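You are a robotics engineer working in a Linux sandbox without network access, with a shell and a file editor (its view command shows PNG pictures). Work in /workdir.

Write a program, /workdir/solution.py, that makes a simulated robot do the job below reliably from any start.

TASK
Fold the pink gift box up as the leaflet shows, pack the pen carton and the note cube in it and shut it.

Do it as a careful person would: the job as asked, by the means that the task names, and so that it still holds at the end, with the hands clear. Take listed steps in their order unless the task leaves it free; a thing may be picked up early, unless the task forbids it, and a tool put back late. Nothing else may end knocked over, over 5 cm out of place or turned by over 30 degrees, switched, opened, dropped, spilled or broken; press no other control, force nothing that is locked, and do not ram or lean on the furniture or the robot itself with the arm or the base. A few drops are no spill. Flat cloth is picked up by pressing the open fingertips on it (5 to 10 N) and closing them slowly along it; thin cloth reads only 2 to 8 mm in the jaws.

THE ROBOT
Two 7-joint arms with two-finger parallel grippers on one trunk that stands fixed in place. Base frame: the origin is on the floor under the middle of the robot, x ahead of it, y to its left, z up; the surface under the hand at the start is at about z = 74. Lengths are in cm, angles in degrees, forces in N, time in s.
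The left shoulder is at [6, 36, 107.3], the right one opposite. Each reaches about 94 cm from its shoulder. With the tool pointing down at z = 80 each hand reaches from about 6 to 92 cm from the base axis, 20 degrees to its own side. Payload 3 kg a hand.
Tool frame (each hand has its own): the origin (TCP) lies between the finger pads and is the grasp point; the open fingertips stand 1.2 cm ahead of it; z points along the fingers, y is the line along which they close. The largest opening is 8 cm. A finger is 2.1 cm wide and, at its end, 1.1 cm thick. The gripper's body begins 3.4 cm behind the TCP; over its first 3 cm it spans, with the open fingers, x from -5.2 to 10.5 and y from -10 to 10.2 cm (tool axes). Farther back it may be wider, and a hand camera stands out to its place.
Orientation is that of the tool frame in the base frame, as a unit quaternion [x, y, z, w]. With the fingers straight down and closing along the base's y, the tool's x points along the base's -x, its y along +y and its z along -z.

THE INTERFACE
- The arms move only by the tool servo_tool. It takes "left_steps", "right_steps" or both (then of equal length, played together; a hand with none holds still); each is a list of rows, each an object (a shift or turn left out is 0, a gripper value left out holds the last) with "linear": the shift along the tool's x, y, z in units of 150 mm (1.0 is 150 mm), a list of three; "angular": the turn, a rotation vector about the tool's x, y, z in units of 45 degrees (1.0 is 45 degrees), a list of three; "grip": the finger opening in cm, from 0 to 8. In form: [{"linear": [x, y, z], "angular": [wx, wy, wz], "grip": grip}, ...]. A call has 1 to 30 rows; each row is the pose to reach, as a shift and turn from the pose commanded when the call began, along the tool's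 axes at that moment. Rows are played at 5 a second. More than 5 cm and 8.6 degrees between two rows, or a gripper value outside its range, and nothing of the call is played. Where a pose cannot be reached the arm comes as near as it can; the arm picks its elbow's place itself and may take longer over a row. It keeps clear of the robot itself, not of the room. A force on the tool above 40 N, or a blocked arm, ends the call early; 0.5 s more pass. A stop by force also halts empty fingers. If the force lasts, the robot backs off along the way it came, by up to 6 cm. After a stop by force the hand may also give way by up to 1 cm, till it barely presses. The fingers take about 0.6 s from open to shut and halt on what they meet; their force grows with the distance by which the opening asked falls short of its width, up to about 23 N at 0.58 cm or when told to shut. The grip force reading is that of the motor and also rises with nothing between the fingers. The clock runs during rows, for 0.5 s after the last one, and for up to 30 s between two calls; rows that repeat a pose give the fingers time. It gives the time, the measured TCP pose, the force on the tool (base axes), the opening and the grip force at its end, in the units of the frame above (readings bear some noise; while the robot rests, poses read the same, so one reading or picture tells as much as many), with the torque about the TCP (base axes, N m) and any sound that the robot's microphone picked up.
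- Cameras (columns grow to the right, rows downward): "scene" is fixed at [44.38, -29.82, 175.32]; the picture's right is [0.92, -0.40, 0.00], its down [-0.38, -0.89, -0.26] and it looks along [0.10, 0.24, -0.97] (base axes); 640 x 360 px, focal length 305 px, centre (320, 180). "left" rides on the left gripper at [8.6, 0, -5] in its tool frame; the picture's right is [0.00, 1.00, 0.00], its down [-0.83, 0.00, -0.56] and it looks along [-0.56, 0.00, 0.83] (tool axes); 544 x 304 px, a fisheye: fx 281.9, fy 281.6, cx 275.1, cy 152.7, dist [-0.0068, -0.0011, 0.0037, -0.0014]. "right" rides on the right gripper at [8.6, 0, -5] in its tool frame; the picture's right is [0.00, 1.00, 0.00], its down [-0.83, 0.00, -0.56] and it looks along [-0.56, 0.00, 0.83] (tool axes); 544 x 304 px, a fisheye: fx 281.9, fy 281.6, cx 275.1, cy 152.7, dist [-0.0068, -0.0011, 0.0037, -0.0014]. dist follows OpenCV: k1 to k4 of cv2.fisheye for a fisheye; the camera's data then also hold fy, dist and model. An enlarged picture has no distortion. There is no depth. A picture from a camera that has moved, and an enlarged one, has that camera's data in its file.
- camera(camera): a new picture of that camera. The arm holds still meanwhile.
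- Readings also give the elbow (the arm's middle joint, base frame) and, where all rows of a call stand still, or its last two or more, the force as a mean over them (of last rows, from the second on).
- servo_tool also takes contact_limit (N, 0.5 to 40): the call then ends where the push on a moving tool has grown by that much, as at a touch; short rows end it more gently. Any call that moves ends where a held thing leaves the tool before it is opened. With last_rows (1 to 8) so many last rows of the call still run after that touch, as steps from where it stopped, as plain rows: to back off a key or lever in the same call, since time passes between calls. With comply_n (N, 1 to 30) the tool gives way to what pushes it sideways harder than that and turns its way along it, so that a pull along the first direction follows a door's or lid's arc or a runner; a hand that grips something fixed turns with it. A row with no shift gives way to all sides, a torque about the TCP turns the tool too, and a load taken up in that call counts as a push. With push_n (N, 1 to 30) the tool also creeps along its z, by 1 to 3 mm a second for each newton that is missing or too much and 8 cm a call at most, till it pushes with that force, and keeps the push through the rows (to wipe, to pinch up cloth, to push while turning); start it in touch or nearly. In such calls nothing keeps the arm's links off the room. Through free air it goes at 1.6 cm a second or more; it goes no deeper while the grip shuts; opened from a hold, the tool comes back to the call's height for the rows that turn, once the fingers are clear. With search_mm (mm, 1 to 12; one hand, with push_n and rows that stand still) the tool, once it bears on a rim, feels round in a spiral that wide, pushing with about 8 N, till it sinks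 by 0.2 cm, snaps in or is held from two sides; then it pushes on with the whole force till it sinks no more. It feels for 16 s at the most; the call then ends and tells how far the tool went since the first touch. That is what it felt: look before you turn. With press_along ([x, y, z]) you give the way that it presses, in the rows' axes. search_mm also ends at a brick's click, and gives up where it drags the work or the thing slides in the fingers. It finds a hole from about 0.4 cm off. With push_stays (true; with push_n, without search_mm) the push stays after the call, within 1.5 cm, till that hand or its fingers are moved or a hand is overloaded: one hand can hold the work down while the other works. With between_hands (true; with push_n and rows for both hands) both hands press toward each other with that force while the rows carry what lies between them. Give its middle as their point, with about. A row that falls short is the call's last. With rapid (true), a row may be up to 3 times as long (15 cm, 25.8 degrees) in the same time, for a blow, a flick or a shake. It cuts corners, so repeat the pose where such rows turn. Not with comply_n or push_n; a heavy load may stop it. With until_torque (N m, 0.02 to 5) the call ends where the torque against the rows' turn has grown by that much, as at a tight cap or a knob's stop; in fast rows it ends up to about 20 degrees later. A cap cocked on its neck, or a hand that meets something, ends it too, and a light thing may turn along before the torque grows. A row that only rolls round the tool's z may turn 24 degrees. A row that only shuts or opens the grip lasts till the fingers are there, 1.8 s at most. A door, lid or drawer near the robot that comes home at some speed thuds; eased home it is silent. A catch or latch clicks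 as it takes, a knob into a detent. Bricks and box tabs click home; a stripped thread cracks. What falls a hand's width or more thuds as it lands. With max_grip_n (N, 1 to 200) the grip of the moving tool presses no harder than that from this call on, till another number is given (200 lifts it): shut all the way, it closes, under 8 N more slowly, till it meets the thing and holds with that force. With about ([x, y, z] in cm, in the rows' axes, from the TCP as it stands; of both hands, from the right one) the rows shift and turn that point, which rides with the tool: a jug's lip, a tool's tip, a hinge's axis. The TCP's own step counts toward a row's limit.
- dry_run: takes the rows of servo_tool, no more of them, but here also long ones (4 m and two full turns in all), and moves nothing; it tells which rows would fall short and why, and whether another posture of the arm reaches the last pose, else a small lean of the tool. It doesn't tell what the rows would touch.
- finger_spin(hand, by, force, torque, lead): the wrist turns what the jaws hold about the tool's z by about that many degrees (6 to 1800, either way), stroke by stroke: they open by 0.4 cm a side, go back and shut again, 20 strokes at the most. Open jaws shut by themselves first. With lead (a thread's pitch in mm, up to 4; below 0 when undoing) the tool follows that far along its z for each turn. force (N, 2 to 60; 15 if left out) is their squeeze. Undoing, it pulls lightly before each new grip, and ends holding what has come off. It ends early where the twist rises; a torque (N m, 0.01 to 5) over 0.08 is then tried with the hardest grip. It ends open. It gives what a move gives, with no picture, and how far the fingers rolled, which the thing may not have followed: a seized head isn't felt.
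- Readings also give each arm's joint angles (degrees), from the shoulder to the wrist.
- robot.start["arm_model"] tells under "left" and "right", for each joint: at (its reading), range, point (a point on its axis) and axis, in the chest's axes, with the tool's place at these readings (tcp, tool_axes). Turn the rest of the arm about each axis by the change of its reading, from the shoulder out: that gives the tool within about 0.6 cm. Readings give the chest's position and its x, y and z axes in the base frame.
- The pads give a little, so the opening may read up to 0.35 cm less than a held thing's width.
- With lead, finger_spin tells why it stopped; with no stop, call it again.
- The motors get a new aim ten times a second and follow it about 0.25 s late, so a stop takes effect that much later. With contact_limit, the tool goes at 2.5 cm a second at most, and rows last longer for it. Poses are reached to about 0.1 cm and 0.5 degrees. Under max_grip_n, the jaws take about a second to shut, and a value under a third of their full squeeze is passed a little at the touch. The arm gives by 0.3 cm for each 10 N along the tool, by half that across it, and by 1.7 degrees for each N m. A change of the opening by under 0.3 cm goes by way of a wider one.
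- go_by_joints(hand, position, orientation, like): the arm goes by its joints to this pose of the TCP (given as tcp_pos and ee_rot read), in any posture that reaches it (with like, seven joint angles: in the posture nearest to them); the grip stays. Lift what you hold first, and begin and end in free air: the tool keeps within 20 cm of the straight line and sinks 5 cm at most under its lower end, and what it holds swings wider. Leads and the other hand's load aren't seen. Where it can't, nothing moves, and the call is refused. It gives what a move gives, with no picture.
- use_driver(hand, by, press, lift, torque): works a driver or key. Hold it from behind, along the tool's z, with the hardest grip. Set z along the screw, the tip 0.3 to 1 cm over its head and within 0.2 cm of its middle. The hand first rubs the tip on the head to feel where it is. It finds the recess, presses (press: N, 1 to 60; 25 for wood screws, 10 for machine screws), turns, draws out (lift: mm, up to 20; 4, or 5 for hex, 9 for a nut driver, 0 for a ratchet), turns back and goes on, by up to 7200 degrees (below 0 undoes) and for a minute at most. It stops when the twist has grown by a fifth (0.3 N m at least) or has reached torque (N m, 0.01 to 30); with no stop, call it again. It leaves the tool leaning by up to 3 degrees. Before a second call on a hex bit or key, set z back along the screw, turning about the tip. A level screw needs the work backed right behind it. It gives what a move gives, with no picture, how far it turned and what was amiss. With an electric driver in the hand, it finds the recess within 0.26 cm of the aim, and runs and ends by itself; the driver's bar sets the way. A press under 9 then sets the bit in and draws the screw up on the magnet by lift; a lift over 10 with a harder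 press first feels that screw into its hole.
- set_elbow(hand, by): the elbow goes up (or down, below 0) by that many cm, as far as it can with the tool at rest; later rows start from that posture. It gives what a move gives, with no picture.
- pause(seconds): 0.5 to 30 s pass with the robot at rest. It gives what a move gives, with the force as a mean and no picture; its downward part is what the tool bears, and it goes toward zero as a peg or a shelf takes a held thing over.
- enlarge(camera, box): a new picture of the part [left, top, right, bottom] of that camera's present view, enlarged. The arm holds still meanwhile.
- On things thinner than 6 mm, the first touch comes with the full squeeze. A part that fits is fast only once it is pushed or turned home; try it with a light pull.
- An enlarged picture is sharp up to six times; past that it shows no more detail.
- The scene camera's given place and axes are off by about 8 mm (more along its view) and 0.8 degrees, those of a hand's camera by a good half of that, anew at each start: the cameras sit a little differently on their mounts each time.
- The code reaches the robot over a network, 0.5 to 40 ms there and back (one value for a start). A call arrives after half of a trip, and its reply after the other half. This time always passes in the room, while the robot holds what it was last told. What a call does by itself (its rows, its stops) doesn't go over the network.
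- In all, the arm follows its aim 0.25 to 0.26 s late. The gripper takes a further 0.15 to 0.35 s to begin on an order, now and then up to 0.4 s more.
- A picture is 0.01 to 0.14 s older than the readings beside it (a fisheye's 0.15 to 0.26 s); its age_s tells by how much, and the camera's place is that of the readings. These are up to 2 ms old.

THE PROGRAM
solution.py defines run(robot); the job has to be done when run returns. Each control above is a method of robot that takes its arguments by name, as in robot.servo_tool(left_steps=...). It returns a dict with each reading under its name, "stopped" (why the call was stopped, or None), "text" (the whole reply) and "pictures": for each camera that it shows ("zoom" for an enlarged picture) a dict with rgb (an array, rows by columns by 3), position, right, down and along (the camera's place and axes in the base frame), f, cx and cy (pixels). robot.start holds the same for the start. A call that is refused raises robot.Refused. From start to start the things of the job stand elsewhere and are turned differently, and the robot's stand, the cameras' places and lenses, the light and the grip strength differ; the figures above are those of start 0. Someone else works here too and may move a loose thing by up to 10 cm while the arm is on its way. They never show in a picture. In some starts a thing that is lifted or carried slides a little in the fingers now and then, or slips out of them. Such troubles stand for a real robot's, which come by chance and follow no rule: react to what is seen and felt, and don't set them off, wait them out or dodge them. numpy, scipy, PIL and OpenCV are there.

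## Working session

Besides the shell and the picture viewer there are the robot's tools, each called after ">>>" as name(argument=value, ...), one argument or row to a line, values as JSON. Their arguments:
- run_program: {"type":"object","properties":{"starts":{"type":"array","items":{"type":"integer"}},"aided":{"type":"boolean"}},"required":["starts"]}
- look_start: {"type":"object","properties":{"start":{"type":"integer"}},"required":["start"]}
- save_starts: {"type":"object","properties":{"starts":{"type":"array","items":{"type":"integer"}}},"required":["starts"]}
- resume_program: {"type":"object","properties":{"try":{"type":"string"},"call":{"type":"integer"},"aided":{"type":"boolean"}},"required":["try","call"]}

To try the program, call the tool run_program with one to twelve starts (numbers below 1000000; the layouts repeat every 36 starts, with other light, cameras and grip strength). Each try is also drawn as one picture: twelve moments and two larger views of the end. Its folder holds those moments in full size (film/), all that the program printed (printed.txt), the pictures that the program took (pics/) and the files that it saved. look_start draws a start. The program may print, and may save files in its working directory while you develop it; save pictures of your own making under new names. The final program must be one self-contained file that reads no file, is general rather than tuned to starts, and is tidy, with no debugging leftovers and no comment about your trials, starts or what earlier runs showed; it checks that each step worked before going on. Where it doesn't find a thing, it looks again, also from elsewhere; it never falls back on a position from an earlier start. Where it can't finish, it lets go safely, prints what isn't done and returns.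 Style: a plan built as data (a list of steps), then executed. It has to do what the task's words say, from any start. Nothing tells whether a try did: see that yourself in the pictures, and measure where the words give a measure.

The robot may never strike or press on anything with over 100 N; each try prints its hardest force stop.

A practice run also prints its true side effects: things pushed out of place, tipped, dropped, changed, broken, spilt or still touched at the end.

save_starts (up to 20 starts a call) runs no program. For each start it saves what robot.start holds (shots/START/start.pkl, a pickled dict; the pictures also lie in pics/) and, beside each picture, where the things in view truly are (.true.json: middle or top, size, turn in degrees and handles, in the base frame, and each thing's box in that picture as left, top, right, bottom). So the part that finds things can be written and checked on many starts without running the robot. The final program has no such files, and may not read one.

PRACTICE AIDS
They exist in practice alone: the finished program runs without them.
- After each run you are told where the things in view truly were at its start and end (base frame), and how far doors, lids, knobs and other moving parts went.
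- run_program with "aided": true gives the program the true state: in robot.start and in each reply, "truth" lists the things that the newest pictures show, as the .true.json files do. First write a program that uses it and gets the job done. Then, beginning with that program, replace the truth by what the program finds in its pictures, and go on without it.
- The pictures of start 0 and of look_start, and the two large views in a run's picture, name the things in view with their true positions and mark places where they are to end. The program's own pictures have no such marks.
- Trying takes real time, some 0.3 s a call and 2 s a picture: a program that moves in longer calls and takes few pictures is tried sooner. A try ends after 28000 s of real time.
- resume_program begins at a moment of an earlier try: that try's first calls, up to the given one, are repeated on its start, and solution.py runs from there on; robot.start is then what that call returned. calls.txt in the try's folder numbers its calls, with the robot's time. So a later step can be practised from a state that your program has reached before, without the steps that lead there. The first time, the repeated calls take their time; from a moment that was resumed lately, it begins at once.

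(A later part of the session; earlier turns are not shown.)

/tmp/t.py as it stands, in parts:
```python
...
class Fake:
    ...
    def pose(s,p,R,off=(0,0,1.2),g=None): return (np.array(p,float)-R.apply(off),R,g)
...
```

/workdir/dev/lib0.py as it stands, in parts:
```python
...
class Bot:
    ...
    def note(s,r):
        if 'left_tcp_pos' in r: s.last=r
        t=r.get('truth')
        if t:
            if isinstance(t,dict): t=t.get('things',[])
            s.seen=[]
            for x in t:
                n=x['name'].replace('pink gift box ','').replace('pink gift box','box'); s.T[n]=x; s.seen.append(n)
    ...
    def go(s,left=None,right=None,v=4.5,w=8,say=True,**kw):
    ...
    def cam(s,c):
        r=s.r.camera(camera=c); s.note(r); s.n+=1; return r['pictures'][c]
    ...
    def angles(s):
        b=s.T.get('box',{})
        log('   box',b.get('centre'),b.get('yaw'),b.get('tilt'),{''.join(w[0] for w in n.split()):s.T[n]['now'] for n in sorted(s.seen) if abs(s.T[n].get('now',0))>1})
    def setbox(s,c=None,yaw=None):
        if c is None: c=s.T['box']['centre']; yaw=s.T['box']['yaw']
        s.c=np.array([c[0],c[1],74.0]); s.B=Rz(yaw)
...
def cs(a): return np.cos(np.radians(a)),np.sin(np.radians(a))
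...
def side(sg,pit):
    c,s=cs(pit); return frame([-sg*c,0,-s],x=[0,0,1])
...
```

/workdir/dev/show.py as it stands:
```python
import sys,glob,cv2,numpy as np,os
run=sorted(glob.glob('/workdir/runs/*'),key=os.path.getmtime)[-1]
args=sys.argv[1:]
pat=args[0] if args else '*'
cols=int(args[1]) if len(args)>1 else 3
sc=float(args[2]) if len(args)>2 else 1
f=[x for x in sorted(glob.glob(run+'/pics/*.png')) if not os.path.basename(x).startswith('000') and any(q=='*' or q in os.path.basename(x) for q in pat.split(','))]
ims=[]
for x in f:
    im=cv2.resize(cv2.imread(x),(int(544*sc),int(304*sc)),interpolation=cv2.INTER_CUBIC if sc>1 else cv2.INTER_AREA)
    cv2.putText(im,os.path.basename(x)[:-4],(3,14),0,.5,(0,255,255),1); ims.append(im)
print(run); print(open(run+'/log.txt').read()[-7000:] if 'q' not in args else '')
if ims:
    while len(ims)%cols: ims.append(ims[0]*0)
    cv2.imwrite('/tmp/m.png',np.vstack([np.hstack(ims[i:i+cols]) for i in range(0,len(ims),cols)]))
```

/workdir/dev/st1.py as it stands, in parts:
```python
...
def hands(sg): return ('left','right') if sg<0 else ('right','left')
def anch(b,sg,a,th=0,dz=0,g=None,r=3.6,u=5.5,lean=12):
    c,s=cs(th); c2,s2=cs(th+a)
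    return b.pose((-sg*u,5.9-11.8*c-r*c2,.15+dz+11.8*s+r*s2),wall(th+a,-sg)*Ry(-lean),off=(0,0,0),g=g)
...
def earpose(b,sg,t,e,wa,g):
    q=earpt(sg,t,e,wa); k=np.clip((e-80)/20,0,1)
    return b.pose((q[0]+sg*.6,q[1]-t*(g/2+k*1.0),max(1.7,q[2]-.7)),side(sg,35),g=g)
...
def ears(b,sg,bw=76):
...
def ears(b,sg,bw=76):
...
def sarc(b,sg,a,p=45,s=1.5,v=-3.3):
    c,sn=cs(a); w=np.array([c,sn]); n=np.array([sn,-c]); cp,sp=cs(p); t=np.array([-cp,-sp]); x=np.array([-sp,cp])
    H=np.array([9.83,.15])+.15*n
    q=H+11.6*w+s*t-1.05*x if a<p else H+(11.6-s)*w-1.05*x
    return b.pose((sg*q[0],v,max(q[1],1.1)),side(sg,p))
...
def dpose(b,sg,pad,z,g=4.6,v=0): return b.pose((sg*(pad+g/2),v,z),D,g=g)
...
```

>>> resume_program(
  try="032_start8",
  call=76,
  aided=true,
)

```text
start 8: the program ran to its end; ended at 233 s after 15 calls; force stops 1, the hardest at 40 N; side effects: desk set front is still touched; picture: runs/033_start8/film.png
truly, at the start (base frame, cm): pink gift box middle [44.5, 6.1, 74.1], turned -93.0 degrees; pen carton middle [66.5, 27.7, 74.8], turned -132.0 degrees; pink gift box inside top [44.9, 6.1, 74.3], turned -93.0 degrees; note cube middle [40.2, -30.6, 75.2], turned 105.0 degrees; pink gift box right back ear middle [52.4, -6.4, 74.1], turned to 0.0 degrees (shut 90.0, open 0.0); pink gift box right inner wall middle [43.6, -12.6, 74.1], turned to 0.0 degrees (shut 90.0, open 0.0); pink gift box right lid wing middle [61.3, -5.5, 74.1], turned to 0.0 degrees (shut 90.0, open 0.0); pink gift box right wall top middle [43.7, -9.6, 74.1], turned to 0.0 degrees (shut 90.0, open 0.0); pink gift box right outer wall middle [43.9, -6.5, 74.1], turned to -0.0 degrees (shut 90.0, open 0.0); pink gift box left inner wall middle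 [45.5, 24.8, 74.1], turned to 0.0 degrees (shut 90.0, open 0.0); pink gift box left back ear middle [53.6, 17.8, 74.1], turned to 0.0 degrees (shut 90.0, open 0.0); pink gift box left wall top middle [45.3, 21.8, 74.1], turned to 0.0 degrees (shut 90.0, open 0.0); pink gift box back wall middle [53.2, 5.7, 74.1], turned to -0.0 degrees (shut 90.0, open 0.0); pink gift box left lid wing middle [62.3, 15.9, 74.1], turned to 0.0 degrees (shut 90.0, open 0.0); pink gift box left outer wall middle [45.2, 18.7, 74.1], turned to -0.0 degrees (shut 90.0, open 0.0); pink gift box lid middle [61.7, 5.3, 74.1], turned to -0.0 degrees (shut 90.0, open 0.0)
truly, at the end (base frame, cm): pink gift box middle [43.0, 1.0, 76.2], turned -92.0 degrees; pen carton middle [66.5, 27.7, 74.8], turned -132.0 degrees; pink gift box inside top [43.4, 1.0, 76.2], turned -92.0 degrees; note cube middle [40.2, -30.6, 75.2], turned 105.0 degrees; pink gift box left front ear middle [41.0, 10.6, 80.2], turned to 89.5 degrees (shut 90.0, open 0.0); pink gift box right inner wall middle [42.3, -17.7, 76.3], turned to 0.2 degrees (shut 90.0, open 0.0); pink gift box left inner wall middle [44.4, 10.1, 79.0], turned to 98.8 degrees (shut 90.0, open 0.0); pink gift box front wall middle [38.2, 1.1, 80.9], turned to 84.3 degrees (shut 90.0, open 0.0); pink gift box left outer wall middle [44.3, 10.8, 78.9], turned to 89.5 degrees (shut 90.0, open 0.0); pink gift box left wall top middle [45.3, 10.4, 81.5], turned to 80.3 degrees (shut 90.0, open 0.0); pink gift box right wall top middle [42.4, -14.7, 76.3], turned to -0.2 degrees (shut 90.0, open 0.0); pink gift box left back ear middle [47.4, 10.3, 77.6], turned to 89.5 degrees (shut 90.0, open 0.0); pink gift box right outer wall middle [42.6, -11.6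, 76.3], turned to 0.3 degrees (shut 90.0, open 0.0); pink gift box back wall middle [49.6, 0.7, 76.8], turned to 88.7 degrees (shut 90.0, open 0.0); pink gift box right front ear middle [40.3, -8.9, 80.2], turned to 79.8 degrees (shut 90.0, open 0.0); pink gift box left lid wing middle [53.1, 11.3, 84.8], turned to 0.5 degrees (shut 90.0, open 0.0)
truly, parts that move: pink gift box right back ear turns from 90 (shut) to 0 (open) degrees: 0 at the start, -12.5 to 111.9 on the way, 64 at the end; pink gift box right inner wall turns from 90 (shut) to 0 (open) degrees: 0 at the start, 0 to 0.3 on the way, 0.2 at the end; pink gift box right lid wing turns from 90 (shut) to 0 (open) degrees: 0 at the start, 0 to 10.7 on the way, 10.6 at the end; pink gift box right wall top turns from 90 (shut) to 0 (open) degrees: 0 at the start, -0.3 to 0 on the way, -0.2 at the end; pink gift box right outer wall turns from 90 (shut) to 0 (open) degrees: -0 at the start, -0 to 0.3 on the way, 0.3 at the end; pink gift box left inner wall turns from 90 (shut) to 0 (open) degrees: 0 at the start, 0 to 107.8 on the way, 98.8 at the end; pink gift box left back ear turns from 90 (shut) to 0 (open) degrees: 0 at the start, 0 to 89.5 on the way, 89.5 at the end; pink gift box left wall top turns from 90 (shut) to 0 (open) degrees: 0 at the start, 0 to 97.5 on the way, 80.3 at the end
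```

```bash
cd /workdir && python3 dev/show.py 'left,right' 2 1
```

```text
/workdir/runs/033_start8
#1 l tip=[-9.98 -3.9  13.66] e=0.35 F=[-1.  -0.6 -0.9] g=2.98 r tip=[25.99  0.05 15.93] e=0.08 F=[-0.2  0.4  0.1] g=0.02
   box [42.6, 1.2, 74.1] -95.0 0 {'bw': 90.8, 'fw': 85.5, 'lfe': 89.5, 'liw': 100.6, 'low': 89.6, 'lwt': 78.5}
#3 l tip=[-5.35 -6.    2.18] e=0.41 F=[-0.3 -0.5  0.4] g=4.99
#4 l tip=[-5.38 -5.99  2.19] e=0.41 F=[0.8 0.7 0.3] g=0.3
#5 l tip=[-5.28 -5.9   2.21] e=0.12 F=[ 1.1 -1.6  6.3] g=0.3
   box [42.6, 1.1, 74.2] -92.0 0 {'bw': 90.5, 'fw': 88.1, 'lfe': 89.5, 'liw': 100.2, 'low': 89.6, 'lwt': 78.9}
#6 r tip=[11.63 -0.95  1.67] e=0.16 F=[ 2.5 -0.6  0.3] g=3.01
   box [42.9, 1.3, 74.1] -90.0 0 {'bw': 88.8, 'fw': 87.9, 'lfe': 89.5, 'liw': 99.8, 'low': 89.6, 'lwt': 79.3, 'rbe': -12.5, 'rfe': 85.1}
#8 r tip=[10.9   1.33  1.69] e=0.02 F=[2.7 1.5 0.1] g=2.04
   box [42.6, 1.2, 74.2] -92.0 0 {'bw': 89.4, 'fw': 88.5, 'lfe': 89.5, 'liw': 99.5, 'low': 89.6, 'lwt': 79.6, 'rbe': 100.5, 'rfe': 42.7}
#10 r tip=[9.34 0.45 1.71] e=0.70 F=[12.5  3.6  1.7] g=5.36
   box [43.1, 1.8, 74.2] -88.0 1 {'bw': 90.0, 'fw': 88.5, 'lfe': 89.5, 'liw': 99.5, 'low': 89.6, 'lwt': 79.6, 'rbe': 111.7, 'rfe': 138.3, 'rlw': 10.7}
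#11 r tip=[25.11 -3.58  3.93] e=0.13 F=[-1.   0.2 -0.1] g=0.02
   box [42.5, 1.1, 74.2] -92.0 0 {'bw': 88.9, 'fw': 88.1, 'lfe': 89.5, 'liw': 99.0, 'low': 89.6, 'lwt': 80.2, 'rbe': 64.0, 'rfe': 79.8}
   box [43.0, 1.0, 76.3] -92.0 20 {'bw': 88.8, 'fw': 84.5, 'lbe': 89.5, 'lfe': 89.5, 'liw': 98.8, 'low': 89.5, 'lwt': 80.3, 'rfe': 79.8}
#14 r tip=[24.29 -3.46  2.03] e=0.00 F=[0.4 0.6 0.2] g=0.56 stopped in row 4 (right hand): the force on the tool passed its limit at 40 N (the readings are from after the
```

```bash
cd /workdir
cat dev/st1.py - <<'E' | dev/mk.sh
def run(robot):
    b=Bot(robot); sg=1; W,A=hands(sg); S=side(sg,45)
    ca=lambda: b.setbox([42.8,9.4,0],-92); cw=lambda: b.setbox([42.7,8.1,0],-92)
    ca(); b.go(left=[anch(b,sg,87,0,.3)],v=1); b.angles()
    b.go(**{A:[anch(b,sg,a,th) for a,th in((87,0),(86,5),(85,10),(85,15),(85,20))]},say=False); b.angles()
    cw(); b.go(**{W:[b.pose((sg*24,-3.5,4),S),b.pose((sg*24,-3.5,1.1),S),b.pose((sg*21.1,-3.5,1.1),S)]},v=1); b.angles()
    ca(); b.go(**{A:[anch(b,sg,a,th,dz) for a,th,dz in((85,15,0),(85,10,0),(85,5,-.1),(85,0,-.3),(85,0,-.3))]}); b.cam(W); b.angles(); cw()
    for a0 in (16,28,40,56,72):
        r=b.go(**{W:[sarc(b,sg,a) for a in range(a0,a0+(12 if a0<40 else 16),4)]}); b.angles()
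    b.cam(W)
E
```

```text
(no output)
```

>>> resume_program(
  try="033_start8",
  call=87,
  aided=true,
)

```text
start 8: the program ran to its end; ended at 240 s after 11 calls; force stops 1, the hardest at 40 N; side effects: desk set front is still touched; desk set right dust is still touched; picture: runs/034_start8/film.png
truly, at the start (base frame, cm): pink gift box middle [44.5, 6.1, 74.1], turned -93.0 degrees; pen carton middle [66.5, 27.7, 74.8], turned -132.0 degrees; pink gift box inside top [44.9, 6.1, 74.3], turned -93.0 degrees; note cube middle [40.2, -30.6, 75.2], turned 105.0 degrees; pink gift box right back ear middle [52.4, -6.4, 74.1], turned to 0.0 degrees (shut 90.0, open 0.0); pink gift box right inner wall middle [43.6, -12.6, 74.1], turned to 0.0 degrees (shut 90.0, open 0.0); pink gift box right lid wing middle [61.3, -5.5, 74.1], turned to 0.0 degrees (shut 90.0, open 0.0); pink gift box right wall top middle [43.7, -9.6, 74.1], turned to 0.0 degrees (shut 90.0, open 0.0); pink gift box right outer wall middle [43.9, -6.5, 74.1], turned to -0.0 degrees (shut 90.0, open 0.0); pink gift box left inner wall middle [45.5, 24.8, 74.1], turned to 0.0 degrees (shut 90.0, open 0.0); pink gift box left back ear middle [53.6, 17.8, 74.1], turned to 0.0 degrees (shut 90.0, open 0.0); pink gift box left wall top middle [45.3, 21.8, 74.1], turned to 0.0 degrees (shut 90.0, open 0.0); pink gift box back wall middle [53.2, 5.7, 74.1], turned to -0.0 degrees (shut 90.0, open 0.0); pink gift box left lid wing middle [62.3, 15.9, 74.1], turned to 0.0 degrees (shut 90.0, open 0.0); pink gift box left outer wall middle [45.2, 18.7, 74.1], turned to -0.0 degrees (shut 90.0, open 0.0); pink gift box lid middle [61.7, 5.3, 74.1], turned to -0.0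 degrees (shut 90.0, open 0.0)
truly, at the end (base frame, cm): pink gift box middle [42.9, 8.3, 74.8], turned -91.0 degrees; pen carton middle [66.5, 27.7, 74.8], turned -132.0 degrees; pink gift box inside top [43.3, 8.3, 75.0], turned -91.0 degrees; pink gift box left front ear middle [39.5, 17.9, 77.0], turned to 89.5 degrees (shut 90.0, open 0.0); pink gift box left inner wall middle [42.7, 17.5, 77.7], turned to 98.7 degrees (shut 90.0, open 0.0); pink gift box left outer wall middle [42.7, 18.2, 77.6], turned to 89.6 degrees (shut 90.0, open 0.0); pink gift box front wall middle [36.8, 8.4, 76.9], turned to 90.9 degrees (shut 90.0, open 0.0); pink gift box left wall top middle [42.4, 17.8, 80.3], turned to 80.5 degrees (shut 90.0, open 0.0); pink gift box right front ear middle [36.6, -3.7, 76.8], turned to -0.8 degrees (shut 90.0, open 0.0); pink gift box right lid wing middle [47.6, -2.5, 86.7], turned to 2.2 degrees (shut 90.0, open 0.0); pink gift box left back ear middle [46.1, 17.8, 77.8], turned to 89.5 degrees (shut 90.0, open 0.0); pink gift box right outer wall middle [42.7, -4.3, 74.8], turned to 0.7 degrees (shut 90.0, open 0.0); pink gift box right wall top middle [42.7, -7.4, 74.8], turned to -0.1 degrees (shut 90.0, open 0.0); pink gift box right back ear middle [48.4, -3.8, 78.0], turned to -1.0 degrees (shut 90.0, open 0.0); pink gift box right inner wall middle [42.6, -10.4, 74.9], turned to 0.1 degrees (shut 90.0, open 0.0); pink gift box back wall middle [48.5, 8.2, 78.2], turned to 88.6 degrees (shut 90.0, open 0.0)
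truly, parts that move: pink gift box right back ear turns from 90 (shut) to 0 (open) degrees: 0 at the start, -1.1 to 0 on the way, -1 at the end; pink gift box right inner wall turns from 90 (shut) to 0 (open) degrees: 0 at the start, 0 to 9.7 on the way, 0.1 at the end; pink gift box right lid wing turns from 90 (shut) to 0 (open) degrees: 0 at the start, 0 to 2.2 on the way, 2.2 at the end; pink gift box right wall top turns from 90 (shut) to 0 (open) degrees: 0 at the start, -0.3 to 6.7 on the way, -0.1 at the end; pink gift box right outer wall turns from 90 (shut) to 0 (open) degrees: -0 at the start, -14.2 to 1.7 on the way, 0.7 at the end; pink gift box left inner wall turns from 90 (shut) to 0 (open) degrees: 0 at the start, 0 to 101 on the way, 98.7 at the end; pink gift box left back ear turns from 90 (shut) to 0 (open) degrees: 0 at the start, 0 to 89.5 on the way, 89.5 at the end; pink gift box left wall top turns from 90 (shut) to 0 (open) degrees: 0 at the start, 0 to 80.5 on the way, 80.5 at the end
```

```bash
cd /workdir && python3 dev/show.py 'left,right' 2 1
```

```text
/workdir/runs/034_start8
#1 l tip=[-5.29 -5.96  2.9 ] e=0.08 F=[-1.  -0.7 -1.9] g=0.26 heard: click, click
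   box [42.8, 8.1, 74.9] -92.0 0 {'bw': 88.6, 'fw': 87.1, 'lfe': 89.5, 'liw': 98.8, 'low': 89.5, 'lwt': 80.4, 'rbe': -1.1, 'riw': 1.1, 'row': -4.4}
   box [43.6, 8.1, 77.3] -94.0 10 {'bw': 88.6, 'fw': 91.4, 'lfe': 89.5, 'liw': 98.7, 'low': 89.5, 'lwt': 80.5, 'riw': 9.7, 'row': -14.2, 'rwt': 6.7}
#3 r tip=[21.27 -3.44  1.11] e=0.18 F=[7.8 0.8 0.5] g=5.4
   box [43.5, 8.7, 76.7] -92.0 15 {'bw': 88.6, 'fw': 91.1, 'lfe': 89.5, 'liw': 98.7, 'low': 89.6, 'lwt': 80.5, 'row': 1.7}
#4 l tip=[-5.26 -6.03  2.31] e=0.09 F=[-1.1 -0.3  1.9] g=0.28
   box [42.8, 8.2, 74.8] -91.0 6 {'bw': 88.6, 'fw': 90.9, 'lbe': 89.5, 'lfe': 89.5, 'liw': 98.7, 'low': 89.6, 'lwt': 80.5}
#6 r tip=[20.07 -3.29  2.97] e=0.10 F=[-0.9  0.6  0.8] g=5.4
   box [42.8, 8.2, 74.8] -91.0 6 {'bw': 88.6, 'fw': 90.9, 'lbe': 89.5, 'lfe': 89.5, 'liw': 98.7, 'low': 89.6, 'lwt': 80.5}
#7 r tip=[18.93 -3.26  5.02] e=0.07 F=[ 0.1 -0.6 -0.2] g=5.4
   box [42.8, 8.2, 74.8] -91.0 6 {'bw': 88.6, 'fw': 90.9, 'lbe': 89.5, 'lfe': 89.5, 'liw': 98.7, 'low': 89.6, 'lwt': 80.5}
#8 r tip=[16.76 -3.26  7.21] e=0.17 F=[-0.1 -0.8  0. ] g=5.4
   box [42.8, 8.2, 74.8] -91.0 6 {'fw': 90.9, 'lbe': 89.5, 'lfe': 89.5, 'liw': 98.7, 'low': 89.6, 'lwt': 80.5}
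#9 r tip=[14.3  -3.22  8.68] e=0.21 F=[-0.8  0.1 -0.3] g=5.4
   box [42.8, 8.2, 74.8] -92.0 6 {'fw': 90.9, 'lbe': 89.5, 'lfe': 89.5, 'liw': 98.7, 'low': 89.6, 'lwt': 80.5}
#10 r tip=[11.75 -3.21  9.51] e=0.11 F=[2.7 0.6 0.1] g=5.4
   box [42.9, 8.3, 74.8] -91.0 6 {'fw': 90.9, 'lbe': 89.5, 'lfe': 89.5, 'liw': 98.7, 'low': 89.6, 'lwt': 80.5, 'rlw': 2.1}
```

View /workdir/runs/034_start8/film.png

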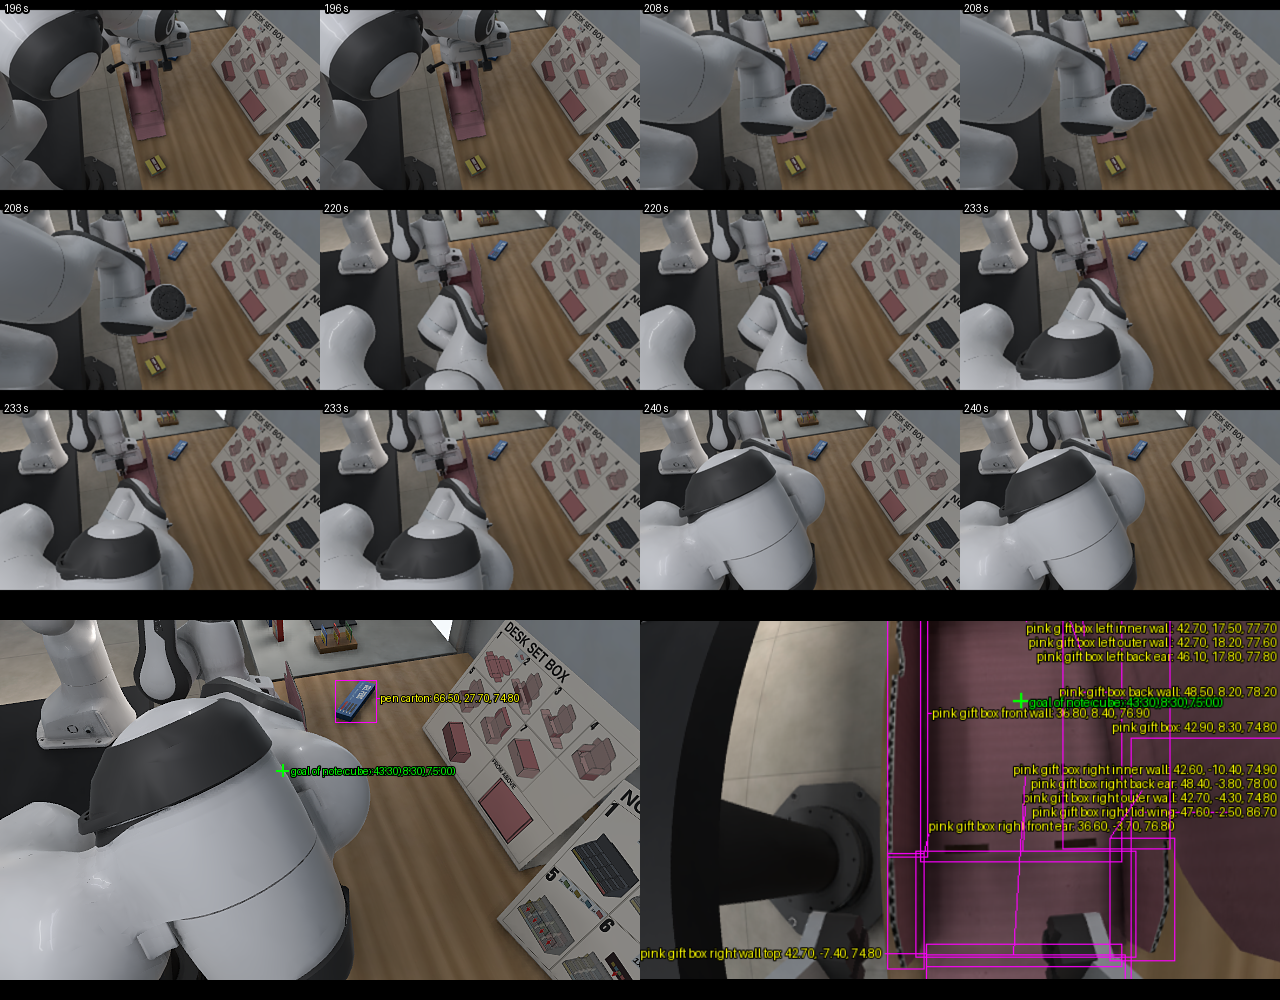

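```bash
cd /workdir; paste <(sed -n '66,95p' runs/033_start8/calls.txt) <(sed -n '66,95p' runs/034_start8/calls.txt); ls -la --time-style=full-iso runs/03[1-4]_start8/solution.py runs/03[1-4]_start8/film.png
```

```text
66 181.5 s servo_tool	66 181.5 s servo_tool
67 182.4 s servo_tool	67 182.4 s servo_tool
68 183.8 s servo_tool	68 183.8 s servo_tool
69 186.1 s servo_tool	69 186.1 s servo_tool
70 188.7 s servo_tool	70 188.7 s servo_tool
71 191.4 s servo_tool	71 191.4 s servo_tool
72 191.4 s camera	72 191.4 s camera
73 191.5 s camera	73 191.5 s camera
74 194.0 s pause	74 194.0 s pause
75 196.3 s servo_tool	75 196.3 s servo_tool
76 196.4 s camera	76 196.4 s camera
77 202.8 s servo_tool	77 202.8 s servo_tool
78 202.8 s camera	78 202.8 s camera
79 204.6 s servo_tool	79 204.6 s servo_tool
80 206.5 s servo_tool	80 206.5 s servo_tool
81 208.0 s servo_tool	81 208.0 s servo_tool
82 212.8 s servo_tool	82 210.2 s servo_tool
83 214.7 s servo_tool	83 212.1 s servo_tool
84 218.1 s servo_tool	84 215.4 s servo_tool
85 219.8 s servo_tool	85 217.2 s servo_tool
86 222.8 s servo_tool	86 220.1 s servo_tool
87 227.3 s pause	87 224.7 s pause
88 229.8 s servo_tool	88 226.6 s servo_tool
89 229.8 s camera	89 228.3 s servo_tool
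90 231.3 s servo_tool	90 231.4 s servo_tool
91 232.7 s servo_tool	91 232.9 s servo_tool
	92 233.0 s camera
	93 234.2 s servo_tool
	94 235.3 s servo_tool
	95 236.6 s servo_tool
-rw-r--r-- 1 agent agent 1413543 1970-01-01 00:00:00.000000000 +0000 runs/031_start8/film.png
-rw-r--r-- 1 agent agent   20107 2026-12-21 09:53:16.984132155 +0000 runs/031_start8/solution.py
-rw-r--r-- 1 agent agent  996694 1970-01-01 00:00:00.000000000 +0000 runs/032_start8/film.png
-rw-r--r-- 1 agent agent   19845 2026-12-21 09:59:02.531378767 +0000 runs/032_start8/solution.py
-rw-r--r-- 1 agent agent 1013420 1970-01-01 00:00:00.000000000 +0000 runs/033_start8/film.png
-rw-r--r-- 1 agent agent   20322 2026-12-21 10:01:27.539280929 +0000 runs/033_start8/solution.py
-rw-r--r-- 1 agent agent 1094652 1970-01-01 00:00:00.000000000 +0000 runs/034_start8/film.png
-rw-r--r-- 1 agent agent   20172 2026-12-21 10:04:11.662827954 +0000 runs/034_start8/solution.py
```

```bash
cd /workdir && cat dev/st1.py - <<'E' | dev/mk.sh
def run(robot):
    b=Bot(robot); sg=1; W,A=hands(sg); S=side(sg,45)
    ca=lambda: b.setbox([43,12.4,0],-92); cw=lambda: b.setbox([42.95,11.1,0],-92)
    ca(); b.go(left=[anch(b,sg,88,0,0),anch(b,sg,88,0,-.3),(None,)],v=2); b.cam('right'); b.angles()
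    cw(); ears(b,sg,88); b.cam(W)
    ca(); b.go(**{A:[anch(b,sg,a,th) for a,th in((87,0),(86,5),(85,10),(85,15),(85,20))]},say=False); b.angles()
    cw(); b.go(**{W:[b.pose((sg*24,-3.5,4),S),b.pose((sg*24,-3.5,1.1),S),b.pose((sg*21.1,-3.5,1.1),S)]},v=1); b.angles()
    ca(); b.go(**{A:[anch(b,sg,a,th,dz) for a,th,dz in((85,15,0),(85,10,0),(85,5,-.1),(85,0,-.3),(85,0,-.3))]}); b.cam(W); b.angles(); cw()
    for a0 in (16,28,40,56,72):
        r=b.go(**{W:[sarc(b,sg,a) for a in range(a0,a0+(12 if a0<40 else 16),4)]}); b.angles()
    b.cam(W)
E
```

```text
(no output)
```

>>> resume_program(
  try="033_start8",
  call=81,
  aided=true,
)

```text
start 8: the program ran to its end; ended at 243 s after 20 calls; force stops 0; side effects: desk set front is still touched; picture: runs/035_start8/film.png
truly, at the start (base frame, cm): pink gift box middle [44.5, 6.1, 74.1], turned -93.0 degrees; pen carton middle [66.5, 27.7, 74.8], turned -132.0 degrees; pink gift box inside top [44.9, 6.1, 74.3], turned -93.0 degrees; note cube middle [40.2, -30.6, 75.2], turned 105.0 degrees; pink gift box right back ear middle [52.4, -6.4, 74.1], turned to 0.0 degrees (shut 90.0, open 0.0); pink gift box right inner wall middle [43.6, -12.6, 74.1], turned to 0.0 degrees (shut 90.0, open 0.0); pink gift box right lid wing middle [61.3, -5.5, 74.1], turned to 0.0 degrees (shut 90.0, open 0.0); pink gift box right wall top middle [43.7, -9.6, 74.1], turned to 0.0 degrees (shut 90.0, open 0.0); pink gift box right outer wall middle [43.9, -6.5, 74.1], turned to -0.0 degrees (shut 90.0, open 0.0); pink gift box left inner wall middle [45.5, 24.8, 74.1], turned to 0.0 degrees (shut 90.0, open 0.0); pink gift box left back ear middle [53.6, 17.8, 74.1], turned to 0.0 degrees (shut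 90.0, open 0.0); pink gift box left wall top middle [45.3, 21.8, 74.1], turned to 0.0 degrees (shut 90.0, open 0.0); pink gift box back wall middle [53.2, 5.7, 74.1], turned to -0.0 degrees (shut 90.0, open 0.0); pink gift box left lid wing middle [62.3, 15.9, 74.1], turned to 0.0 degrees (shut 90.0, open 0.0); pink gift box left outer wall middle [45.2, 18.7, 74.1], turned to -0.0 degrees (shut 90.0, open 0.0); pink gift box lid middle [61.7, 5.3, 74.1], turned to -0.0 degrees (shut 90.0, open 0.0)
truly, at the end (base frame, cm): pink gift box middle [42.9, 10.9, 74.2], turned -92.0 degrees; pen carton middle [66.5, 27.7, 74.8], turned -132.0 degrees; pink gift box inside top [43.3, 10.9, 74.3], turned -92.0 degrees; pink gift box left front ear middle [39.7, 20.5, 77.0], turned to 89.5 degrees (shut 90.0, open 0.0); pink gift box left inner wall middle [43.2, 20.1, 77.1], turned to 98.8 degrees (shut 90.0, open 0.0); pink gift box front wall middle [36.8, 11.1, 76.9], turned to 85.3 degrees (shut 90.0, open 0.0); pink gift box left outer wall middle [43.2, 20.8, 76.9], turned to 89.5 degrees (shut 90.0, open 0.0); pink gift box left wall top middle [43.2, 20.4, 79.7], turned to 80.4 degrees (shut 90.0, open 0.0); pink gift box right front ear middle [38.9, 0.6, 77.0], turned to 68.8 degrees (shut 90.0, open 0.0); pink gift box left back ear middle [46.8, 20.3, 77.1], turned to 89.5 degrees (shut 90.0, open 0.0); pink gift box right back ear middle [46.6, 0.0, 77.0], turned to 59.1 degrees (shut 90.0, open 0.0); pink gift box right outer wall middle [42.5, -1.7, 74.2], turned to 1.7 degrees (shut 90.0, open 0.0); pink gift box right inner wall middle [42.4, -7.4, 75.9], turned to -0.8 degrees (shut 90.0, open 0.0); pink gift box right wall top middle [42.4, -4.7, 74.5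], turned to 26.5 degrees (shut 90.0, open 0.0); pink gift box right lid wing middle [49.7, 0.0, 85.5], turned to 1.3 degrees (shut 90.0, open 0.0); pink gift box back wall middle [49.1, 10.7, 76.9], turned to 83.6 degrees (shut 90.0, open 0.0)
truly, parts that move: pink gift box right back ear turns from 90 (shut) to 0 (open) degrees: 0 at the start, -1.5 to 104.2 on the way, 59.1 at the end; pink gift box right inner wall turns from 90 (shut) to 0 (open) degrees: 0 at the start, -0.8 to 13.4 on the way, -0.8 at the end; pink gift box right lid wing turns from 90 (shut) to 0 (open) degrees: 0 at the start, 0 to 4.7 on the way, 1.3 at the end; pink gift box right wall top turns from 90 (shut) to 0 (open) degrees: 0 at the start, -0.3 to 54.6 on the way, 26.5 at the end; pink gift box right outer wall turns from 90 (shut) to 0 (open) degrees: -0 at the start, -0 to 17 on the way, 1.7 at the end; pink gift box left inner wall turns from 90 (shut) to 0 (open) degrees: 0 at the start, 0 to 101 on the way, 98.8 at the end; pink gift box left back ear turns from 90 (shut) to 0 (open) degrees: 0 at the start, 0 to 89.5 on the way, 89.5 at the end; pink gift box left wall top turns from 90 (shut) to 0 (open) degrees: 0 at the start, 0 to 80.4 on the way, 80.4 at the end
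```

```bash
cd /workdir && python3 dev/show.py 'left,right' 2 1
```

```text
/workdir/runs/035_start8
#1 l tip=[-5.14 -5.83  2.17] e=0.22 F=[ 0.3 -4.9 14.9] g=0.27
   box [43.1, 10.9, 74.2] -92.0 0 {'bw': 90.3, 'fw': 88.1, 'lbe': 89.5, 'lfe': 89.5, 'liw': 99.9, 'low': 89.6, 'lwt': 79.2, 'rbe': -1.1}
#3 r tip=[11.64 -1.22  1.58] e=0.26 F=[1.6 0.4 0.1] g=3.0
   box [43.3, 11.1, 74.2] -91.0 0 {'fw': 88.1, 'lbe': 89.5, 'lfe': 89.5, 'liw': 99.8, 'low': 89.6, 'lwt': 79.3, 'rbe': -1.5, 'rfe': 64.9}
#5 r tip=[10.9   1.18  1.61] e=0.18 F=[ 0.4 -0.1 -0.7] g=2.03
   box [43.1, 10.9, 74.2] -92.0 0 {'fw': 88.1, 'lbe': 89.5, 'lfe': 89.5, 'liw': 99.8, 'low': 89.6, 'lwt': 79.4, 'rbe': 82.7, 'rfe': 31.3}
#7 r tip=[9.12 0.2  1.72] e=0.44 F=[8.9 2.  0.7] g=5.39
   box [43.3, 11.3, 74.2] -90.0 0 {'fw': 88.1, 'lbe': 89.5, 'lfe': 89.5, 'liw': 99.7, 'low': 89.6, 'lwt': 79.4, 'rbe': 104.1, 'rfe': 120.2, 'rlw': 4.7}
#8 r tip=[25.18 -3.74  3.92] e=0.24 F=[-0.5 -0.5  1.1] g=0.0
   box [43.1, 11.0, 74.2] -92.0 0 {'bw': 89.7, 'fw': 88.1, 'lbe': 89.5, 'lfe': 89.5, 'liw': 99.7, 'low': 89.6, 'lwt': 79.5, 'rfe': 68.9}
   box [43.4, 11.0, 76.3] -92.0 20 {'bw': 89.6, 'fw': 84.7, 'lbe': 89.5, 'lfe': 89.5, 'liw': 99.5, 'low': 89.6, 'lwt': 79.6, 'rfe': 68.8}
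#11 r tip=[21.27 -3.57  1.09] e=0.18 F=[ 2.4  1.  -0.1] g=0.0
   box [43.4, 11.1, 76.3] -92.0 20 {'bw': 89.5, 'fw': 84.7, 'lbe': 89.5, 'lfe': 89.5, 'liw': 99.5, 'low': 89.6, 'lwt': 79.6, 'rbe': 59.1, 'rfe': 68.8}
#12 l tip=[-5.12 -6.08  2.13] e=0.19 F=[-4.3 -7.1 18.3] g=0.27
   box [43.0, 11.0, 74.2] -92.0 0 {'bw': 88.0, 'fw': 85.5, 'lbe': 89.5, 'lfe': 89.5, 'liw': 99.2, 'low': 89.5, 'lwt': 80.0, 'rbe': 59.2, 'rfe': 68.8, 'riw': 5.0, 'row': 8.3, 'rwt': 5.7}
#14 r tip=[20.26 -3.4   2.78] e=0.19 F=[ 2.2  0.5 -1.1] g=0.0
   box [43.0, 11.0, 74.2] -91.0 0 {'bw': 85.7, 'fw': 85.5, 'lbe': 89.5, 'lfe': 89.5, 'liw': 98.9, 'low': 89.5, 'lwt': 80.2, 'rbe': 59.7, 'rfe': 68.8, 'riw': 10.5, 'row': 12.5, 'rwt': 11.4}
#15 r tip=[19.05 -3.32  4.93] e=0.13 F=[ 2.4  0.6 -0.8] g=0.0
   box [43.0, 10.9, 74.2] -92.0 0 {'bw': 83.4, 'fw': 85.5, 'lbe': 89.5, 'lfe': 89.5, 'liw': 98.8, 'low': 89.5, 'lwt': 80.4, 'rbe': 60.5, 'rfe': 68.8, 'riw': 13.4, 'row': 17.0, 'rwt': 23.6}
#16 r tip=[17.   -3.41  7.28] e=0.14 F=[ 2.1 -0.4  0.2] g=0.0
   box [42.9, 11.0, 74.2] -92.0 0 {'fw': 85.4, 'lbe': 89.5, 'lfe': 89.5, 'liw': 98.8, 'low': 89.5, 'lwt': 80.4, 'rbe': 59.4, 'rfe': 68.8, 'riw': 11.3, 'rlw': 1.3, 'row': 6.1, 'rwt': 54.6}
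#17 r tip=[14.53 -3.44  8.55] e=0.21 F=[-0.6  0.1  0. ] g=0.0
   box [42.9, 10.9, 74.2] -92.0 0 {'fw': 85.4, 'lbe': 89.5, 'lfe': 89.5, 'liw': 98.8, 'low': 89.5, 'lwt': 80.4, 'rbe': 59.1, 'rfe': 68.8, 'rlw': 1.3, 'row': 1.7, 'rwt': 26.5}
#18 r tip=[11.88 -3.47  9.28] e=0.25 F=[ 1.4 -0.4  1.3] g=0.0
   box [42.9, 10.9, 74.2] -92.0 0 {'fw': 85.4, 'lbe': 89.5, 'lfe': 89.5, 'liw': 98.8, 'low': 89.5, 'lwt': 80.4, 'rbe': 59.1, 'rfe': 68.8, 'rlw': 1.3, 'row': 1.7, 'rwt': 26.5}
```

```bash
cd /workdir
cat >> dev/st1.py <<'E'
def ears2(b,sg,bw=76):
    W,A=hands(sg); S=side(sg,35)
    p=earpose(b,sg,-1,-25,88,3)
    b.go(**{W:[(p[0]+b.B.apply([sg*6,0,8]),p[1],3),(p[0]+b.B.apply([sg*4,0,0]),p[1]),p]+[earpose(b,sg,-1,e,88,3) for e in list(range(-20,71,10))+[70]*3]}); b.angles()
    p=earpose(b,sg,1,-25,bw,7)
    b.go(**{W:[b.pose((sg*17,-1,2),S),b.pose((sg*17,1,2),S,g=7),(p[0]+b.B.apply([sg*4,0,0]),p[1]),p]},v=3,say=False)
    b.go(**{W:[earpose(b,sg,1,e,bw,np.interp(e,(0,50),(7,2))) for e in list(range(-20,81,10))+[80]*3]}); b.angles()
    b.go(**{W:[b.pose((sg*16.5,1,2),S),b.pose((sg*16.5,0,2),S,g=7.2)]+[(None,)]*3},v=3,say=False)
    b.go(**{W:[b.pose((sg*10.2,0,1.8),S),(None,)]},v=1); b.angles()
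    for u in (9.5,9.1):
        b.go(**{W:[b.pose((sg*u,0,1.8),S),(None,)]},v=.4); b.angles()
    b.note(b.r.pause(seconds=4))
    b.go(**{W:[b.pose((sg*16,0,2.5),S),b.pose((sg*25,-3.6,4),side(sg,45),g=0)]},v=2); b.angles()
def lock2(b,sg):
    W,A=hands(sg)
    r=b.go(**{W:[dpose(b,sg,*x,v=-1) for x in((6.4,5.6),(6.3,4.8),(6.3,4),(6.4,2.6))]},v=.4,contact_limit=15); b.angles()
    if r['stopped']: return
    b.go(**{W:[dpose(b,sg,10.5-g,2.6,g,v=-1) for g in(4,3.5,3,3,3)]}); b.angles()
    b.go(**{W:[dpose(b,sg,7.4,1.1,3,v=-1)]},v=.3,contact_limit=10); b.angles()
    b.go(**{W:[b.pose((sg*9.3,-1,1.1),D,g=0)]*12}); b.angles()
    b.go(**{W:[b.pose((sg*9.4,-1,1.1),D,g=3)]*5}); b.angles()
E
cat dev/st1.py - <<'E' | dev/mk.sh
def run(robot):
    b=Bot(robot); sg=1; W,A=hands(sg); S=side(sg,45)
    ca=lambda: b.setbox([43,12.4,0],-92); cw=lambda: b.setbox([43,11.0,0],-92)
    b.cam('right')
    cw(); ears2(b,sg,88)
    ca(); b.go(**{A:[anch(b,sg,a,th) for a,th in((87,0),(86,5),(85,10),(85,15),(85,20))]},say=False)
    cw(); b.go(**{W:[b.pose((sg*24,-3.5,4),S),b.pose((sg*24,-3.5,1.1),S),b.pose((sg*21.1,-3.5,1.1),S)]},v=1); b.angles()
    ca(); b.go(**{A:[anch(b,sg,a,th,dz) for a,th,dz in((85,15,0),(85,10,0),(85,5,-.1),(85,0,-.2),(85,0,-.2))]}); b.cam(W); b.angles(); cw()
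    for a0,a1 in ((16,28),(28,40),(40,56),(56,90)):
        r=b.go(**{W:[sarc(b,sg,a) for a in range(a0,a1,4)]}); b.angles()
    if b.T['right outer wall']['now']<60: return
    b.go(**{W:[sarc(b,sg,a) for a in [88,88,88]+list(range(80,35,-10))]+[b.pose((sg*24,-3,9),S)]},say=False)
    def E(a): c,s=cs(a); return dpose(b,sg,9.83+11.5*c+1.25,.15+11.5*s-1.3,v=-1)
    b.go(**{W:[b.pose((sg*27,0,11),D,g=4.6),E(25)]+[E(a) for a in range(30,86,5)]}); b.angles()
    b.go(**{W:[dpose(b,sg,*x,v=-1) for x in((10.85,10.3),(9.3,10),(7.9,9.1),(7,7.8),(6.7,6.8))]},v=.6); b.angles()
    lock2(b,sg); b.cam(A)
E
```

```text
(no output)
```

>>> resume_program(
  try="035_start8",
  call=82,
  aided=true,
)

```text
start 8: the program ran to its end; ended at 244 s after 18 calls; force stops 0; side effects: desk set front is still touched; picture: runs/036_start8/film.png
truly, at the start (base frame, cm): pink gift box middle [44.5, 6.1, 74.1], turned -93.0 degrees; pen carton middle [66.5, 27.7, 74.8], turned -132.0 degrees; pink gift box inside top [44.9, 6.1, 74.3], turned -93.0 degrees; note cube middle [40.2, -30.6, 75.2], turned 105.0 degrees; pink gift box right back ear middle [52.4, -6.4, 74.1], turned to 0.0 degrees (shut 90.0, open 0.0); pink gift box right inner wall middle [43.6, -12.6, 74.1], turned to 0.0 degrees (shut 90.0, open 0.0); pink gift box right lid wing middle [61.3, -5.5, 74.1], turned to 0.0 degrees (shut 90.0, open 0.0); pink gift box right wall top middle [43.7, -9.6, 74.1], turned to 0.0 degrees (shut 90.0, open 0.0); pink gift box right outer wall middle [43.9, -6.5, 74.1], turned to -0.0 degrees (shut 90.0, open 0.0); pink gift box left inner wall middle [45.5, 24.8, 74.1], turned to 0.0 degrees (shut 90.0, open 0.0); pink gift box left back ear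 middle [53.6, 17.8, 74.1], turned to 0.0 degrees (shut 90.0, open 0.0); pink gift box left wall top middle [45.3, 21.8, 74.1], turned to 0.0 degrees (shut 90.0, open 0.0); pink gift box back wall middle [53.2, 5.7, 74.1], turned to -0.0 degrees (shut 90.0, open 0.0); pink gift box left lid wing middle [62.3, 15.9, 74.1], turned to 0.0 degrees (shut 90.0, open 0.0); pink gift box left outer wall middle [45.2, 18.7, 74.1], turned to -0.0 degrees (shut 90.0, open 0.0); pink gift box lid middle [61.7, 5.3, 74.1], turned to -0.0 degrees (shut 90.0, open 0.0)
truly, at the end (base frame, cm): pink gift box middle [42.8, 11.1, 74.2], turned -92.0 degrees; pen carton middle [66.5, 27.7, 74.8], turned -132.0 degrees; pink gift box inside top [43.2, 11.1, 74.4], turned -92.0 degrees; note cube middle [40.2, -30.6, 75.2], turned 105.0 degrees; pink gift box left front ear middle [39.6, 20.8, 77.0], turned to 89.5 degrees (shut 90.0, open 0.0); pink gift box left inner wall middle [43.1, 20.3, 77.1], turned to 98.9 degrees (shut 90.0, open 0.0); pink gift box left outer wall middle [43.1, 21.0, 76.9], turned to 89.5 degrees (shut 90.0, open 0.0); pink gift box front wall middle [36.7, 11.4, 77.0], turned to 85.2 degrees (shut 90.0, open 0.0); pink gift box left wall top middle [43.1, 20.7, 79.7], turned to 80.3 degrees (shut 90.0, open 0.0); pink gift box right front ear middle [38.8, 0.9, 77.1], turned to 71.1 degrees (shut 90.0, open 0.0); pink gift box right back ear middle [46.4, 0.2, 77.2], turned to 59.6 degrees (shut 90.0, open 0.0); pink gift box left back ear middle [46.7, 20.5, 77.1], turned to 89.5 degrees (shut 90.0, open 0.0); pink gift box right outer wall middle [42.4, -1.5, 74.4], turned to 2.3 degrees (shut 90.0, open 0.0); pink gift box right inner wall middle [42.2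, -7.0, 76.4], turned to -0.7 degrees (shut 90.0, open 0.0); pink gift box right wall top middle [42.3, -4.5, 74.8], turned to 31.2 degrees (shut 90.0, open 0.0); pink gift box right lid wing middle [49.6, 0.3, 85.6], turned to 0.6 degrees (shut 90.0, open 0.0)
truly, parts that move: pink gift box right back ear turns from 90 (shut) to 0 (open) degrees: 0 at the start, -1.7 to 104.9 on the way, 59.6 at the end; pink gift box right inner wall turns from 90 (shut) to 0 (open) degrees: 0 at the start, -0.7 to 13.5 on the way, -0.7 at the end; pink gift box right lid wing turns from 90 (shut) to 0 (open) degrees: 0 at the start, 0 to 1.1 on the way, 0.6 at the end; pink gift box right wall top turns from 90 (shut) to 0 (open) degrees: 0 at the start, -0.3 to 48.6 on the way, 31.2 at the end; pink gift box right outer wall turns from 90 (shut) to 0 (open) degrees: -0 at the start, -0 to 17.4 on the way, 2.3 at the end; pink gift box left inner wall turns from 90 (shut) to 0 (open) degrees: 0 at the start, 0 to 100.2 on the way, 98.9 at the end; pink gift box left back ear turns from 90 (shut) to 0 (open) degrees: 0 at the start, 0 to 89.5 on the way, 89.5 at the end; pink gift box left wall top turns from 90 (shut) to 0 (open) degrees: 0 at the start, 0 to 80.3 on the way, 80.3 at the end
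```

```bash
cd /workdir && python3 dev/show.py 'left,right' 2 1 | sed -E "s/'l(be|fe|iw|ow|wt)': [0-9.]+, //g"
```

```text
/workdir/runs/036_start8
#2 r tip=[11.62 -1.08  1.58] e=0.17 F=[ 2.4 -0.1  1. ] g=3.01
   box [43.2, 11.0, 74.1] -91.0 0 {'fw': 88.1, 'rbe': -1.7, 'rfe': 65.6}
#4 r tip=[10.9   1.2   1.63] e=0.16 F=[0.3 0.2 0.3] g=2.05
   box [43.0, 10.9, 74.2] -92.0 0 {'fw': 88.5, 'rbe': 81.2, 'rfe': 31.4}
#6 r tip=[10.25 -0.02  1.68] e=0.13 F=[ 3.   1.2 -0.5] g=7.18
   box [43.1, 11.0, 74.2] -92.0 0 {'fw': 88.4, 'rbe': 88.9, 'rfe': 90.3}
#7 r tip=[9.7  0.04 1.7 ] e=0.23 F=[5.9 0.9 0.1] g=7.19
   box [43.2, 11.1, 74.2] -91.0 0 {'fw': 88.4, 'rbe': 99.8, 'rfe': 109.8}
#8 r tip=[9.43 0.13 1.69] e=0.37 F=[ 7.6  1.7 -0.2] g=7.22
   box [43.2, 11.2, 74.2] -91.0 0 {'fw': 88.4, 'rbe': 104.5, 'rfe': 123.6, 'rlw': 1.1}
#9 r tip=[24.98 -3.8   3.93] e=0.21 F=[-0.3  0.5 -0.6] g=0.0
   box [43.1, 11.0, 74.1] -92.0 0 {'bw': 89.4, 'fw': 88.4, 'rfe': 71.2}
#11 r tip=[21.09 -3.65  1.08] e=0.15 F=[0.4 0.2 0.5] g=0.0
   box [43.4, 11.1, 76.3] -92.0 21 {'bw': 89.2, 'fw': 84.1, 'rbe': 59.5, 'rfe': 71.2}
#12 l tip=[-5.35 -6.25  2.22] e=0.22 F=[-0.6 -0.2  0. ] g=0.27
   box [42.8, 11.2, 74.2] -92.0 0 {'bw': 88.8, 'fw': 85.0, 'rbe': 59.5, 'rfe': 71.1, 'riw': 4.6, 'row': 7.1, 'rwt': 5.3}
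#14 r tip=[20.32 -3.47  2.85] e=0.23 F=[ 2.5 -1.4  0. ] g=0.0
   box [42.9, 11.3, 74.2] -91.0 0 {'bw': 86.3, 'fw': 85.0, 'rbe': 60.0, 'rfe': 71.1, 'riw': 10.0, 'row': 11.5, 'rwt': 10.9}
#15 r tip=[19.11 -3.39  4.89] e=0.21 F=[ 2.1  0.5 -1.2] g=0.0
   box [42.8, 11.1, 74.3] -92.0 1 {'bw': 83.4, 'fw': 85.0, 'rbe': 60.9, 'rfe': 71.1, 'riw': 13.3, 'row': 17.1, 'rwt': 17.9}
#16 r tip=[16.98 -3.31  7.08] e=0.20 F=[ 1.9 -0.6 -1.3] g=0.0
   box [42.8, 11.1, 74.3] -92.0 1 {'fw': 85.1, 'rbe': 61.2, 'rfe': 71.1, 'riw': 13.5, 'row': 17.4, 'rwt': 48.6}
#17 r tip=[11.1  -3.36  9.25] e=0.25 F=[-0.2  1.2 -0.4] g=0.0
   box [42.8, 11.1, 74.2] -92.0 0 {'fw': 85.2, 'rbe': 59.6, 'rfe': 71.1, 'row': 2.3, 'rwt': 31.2}
```

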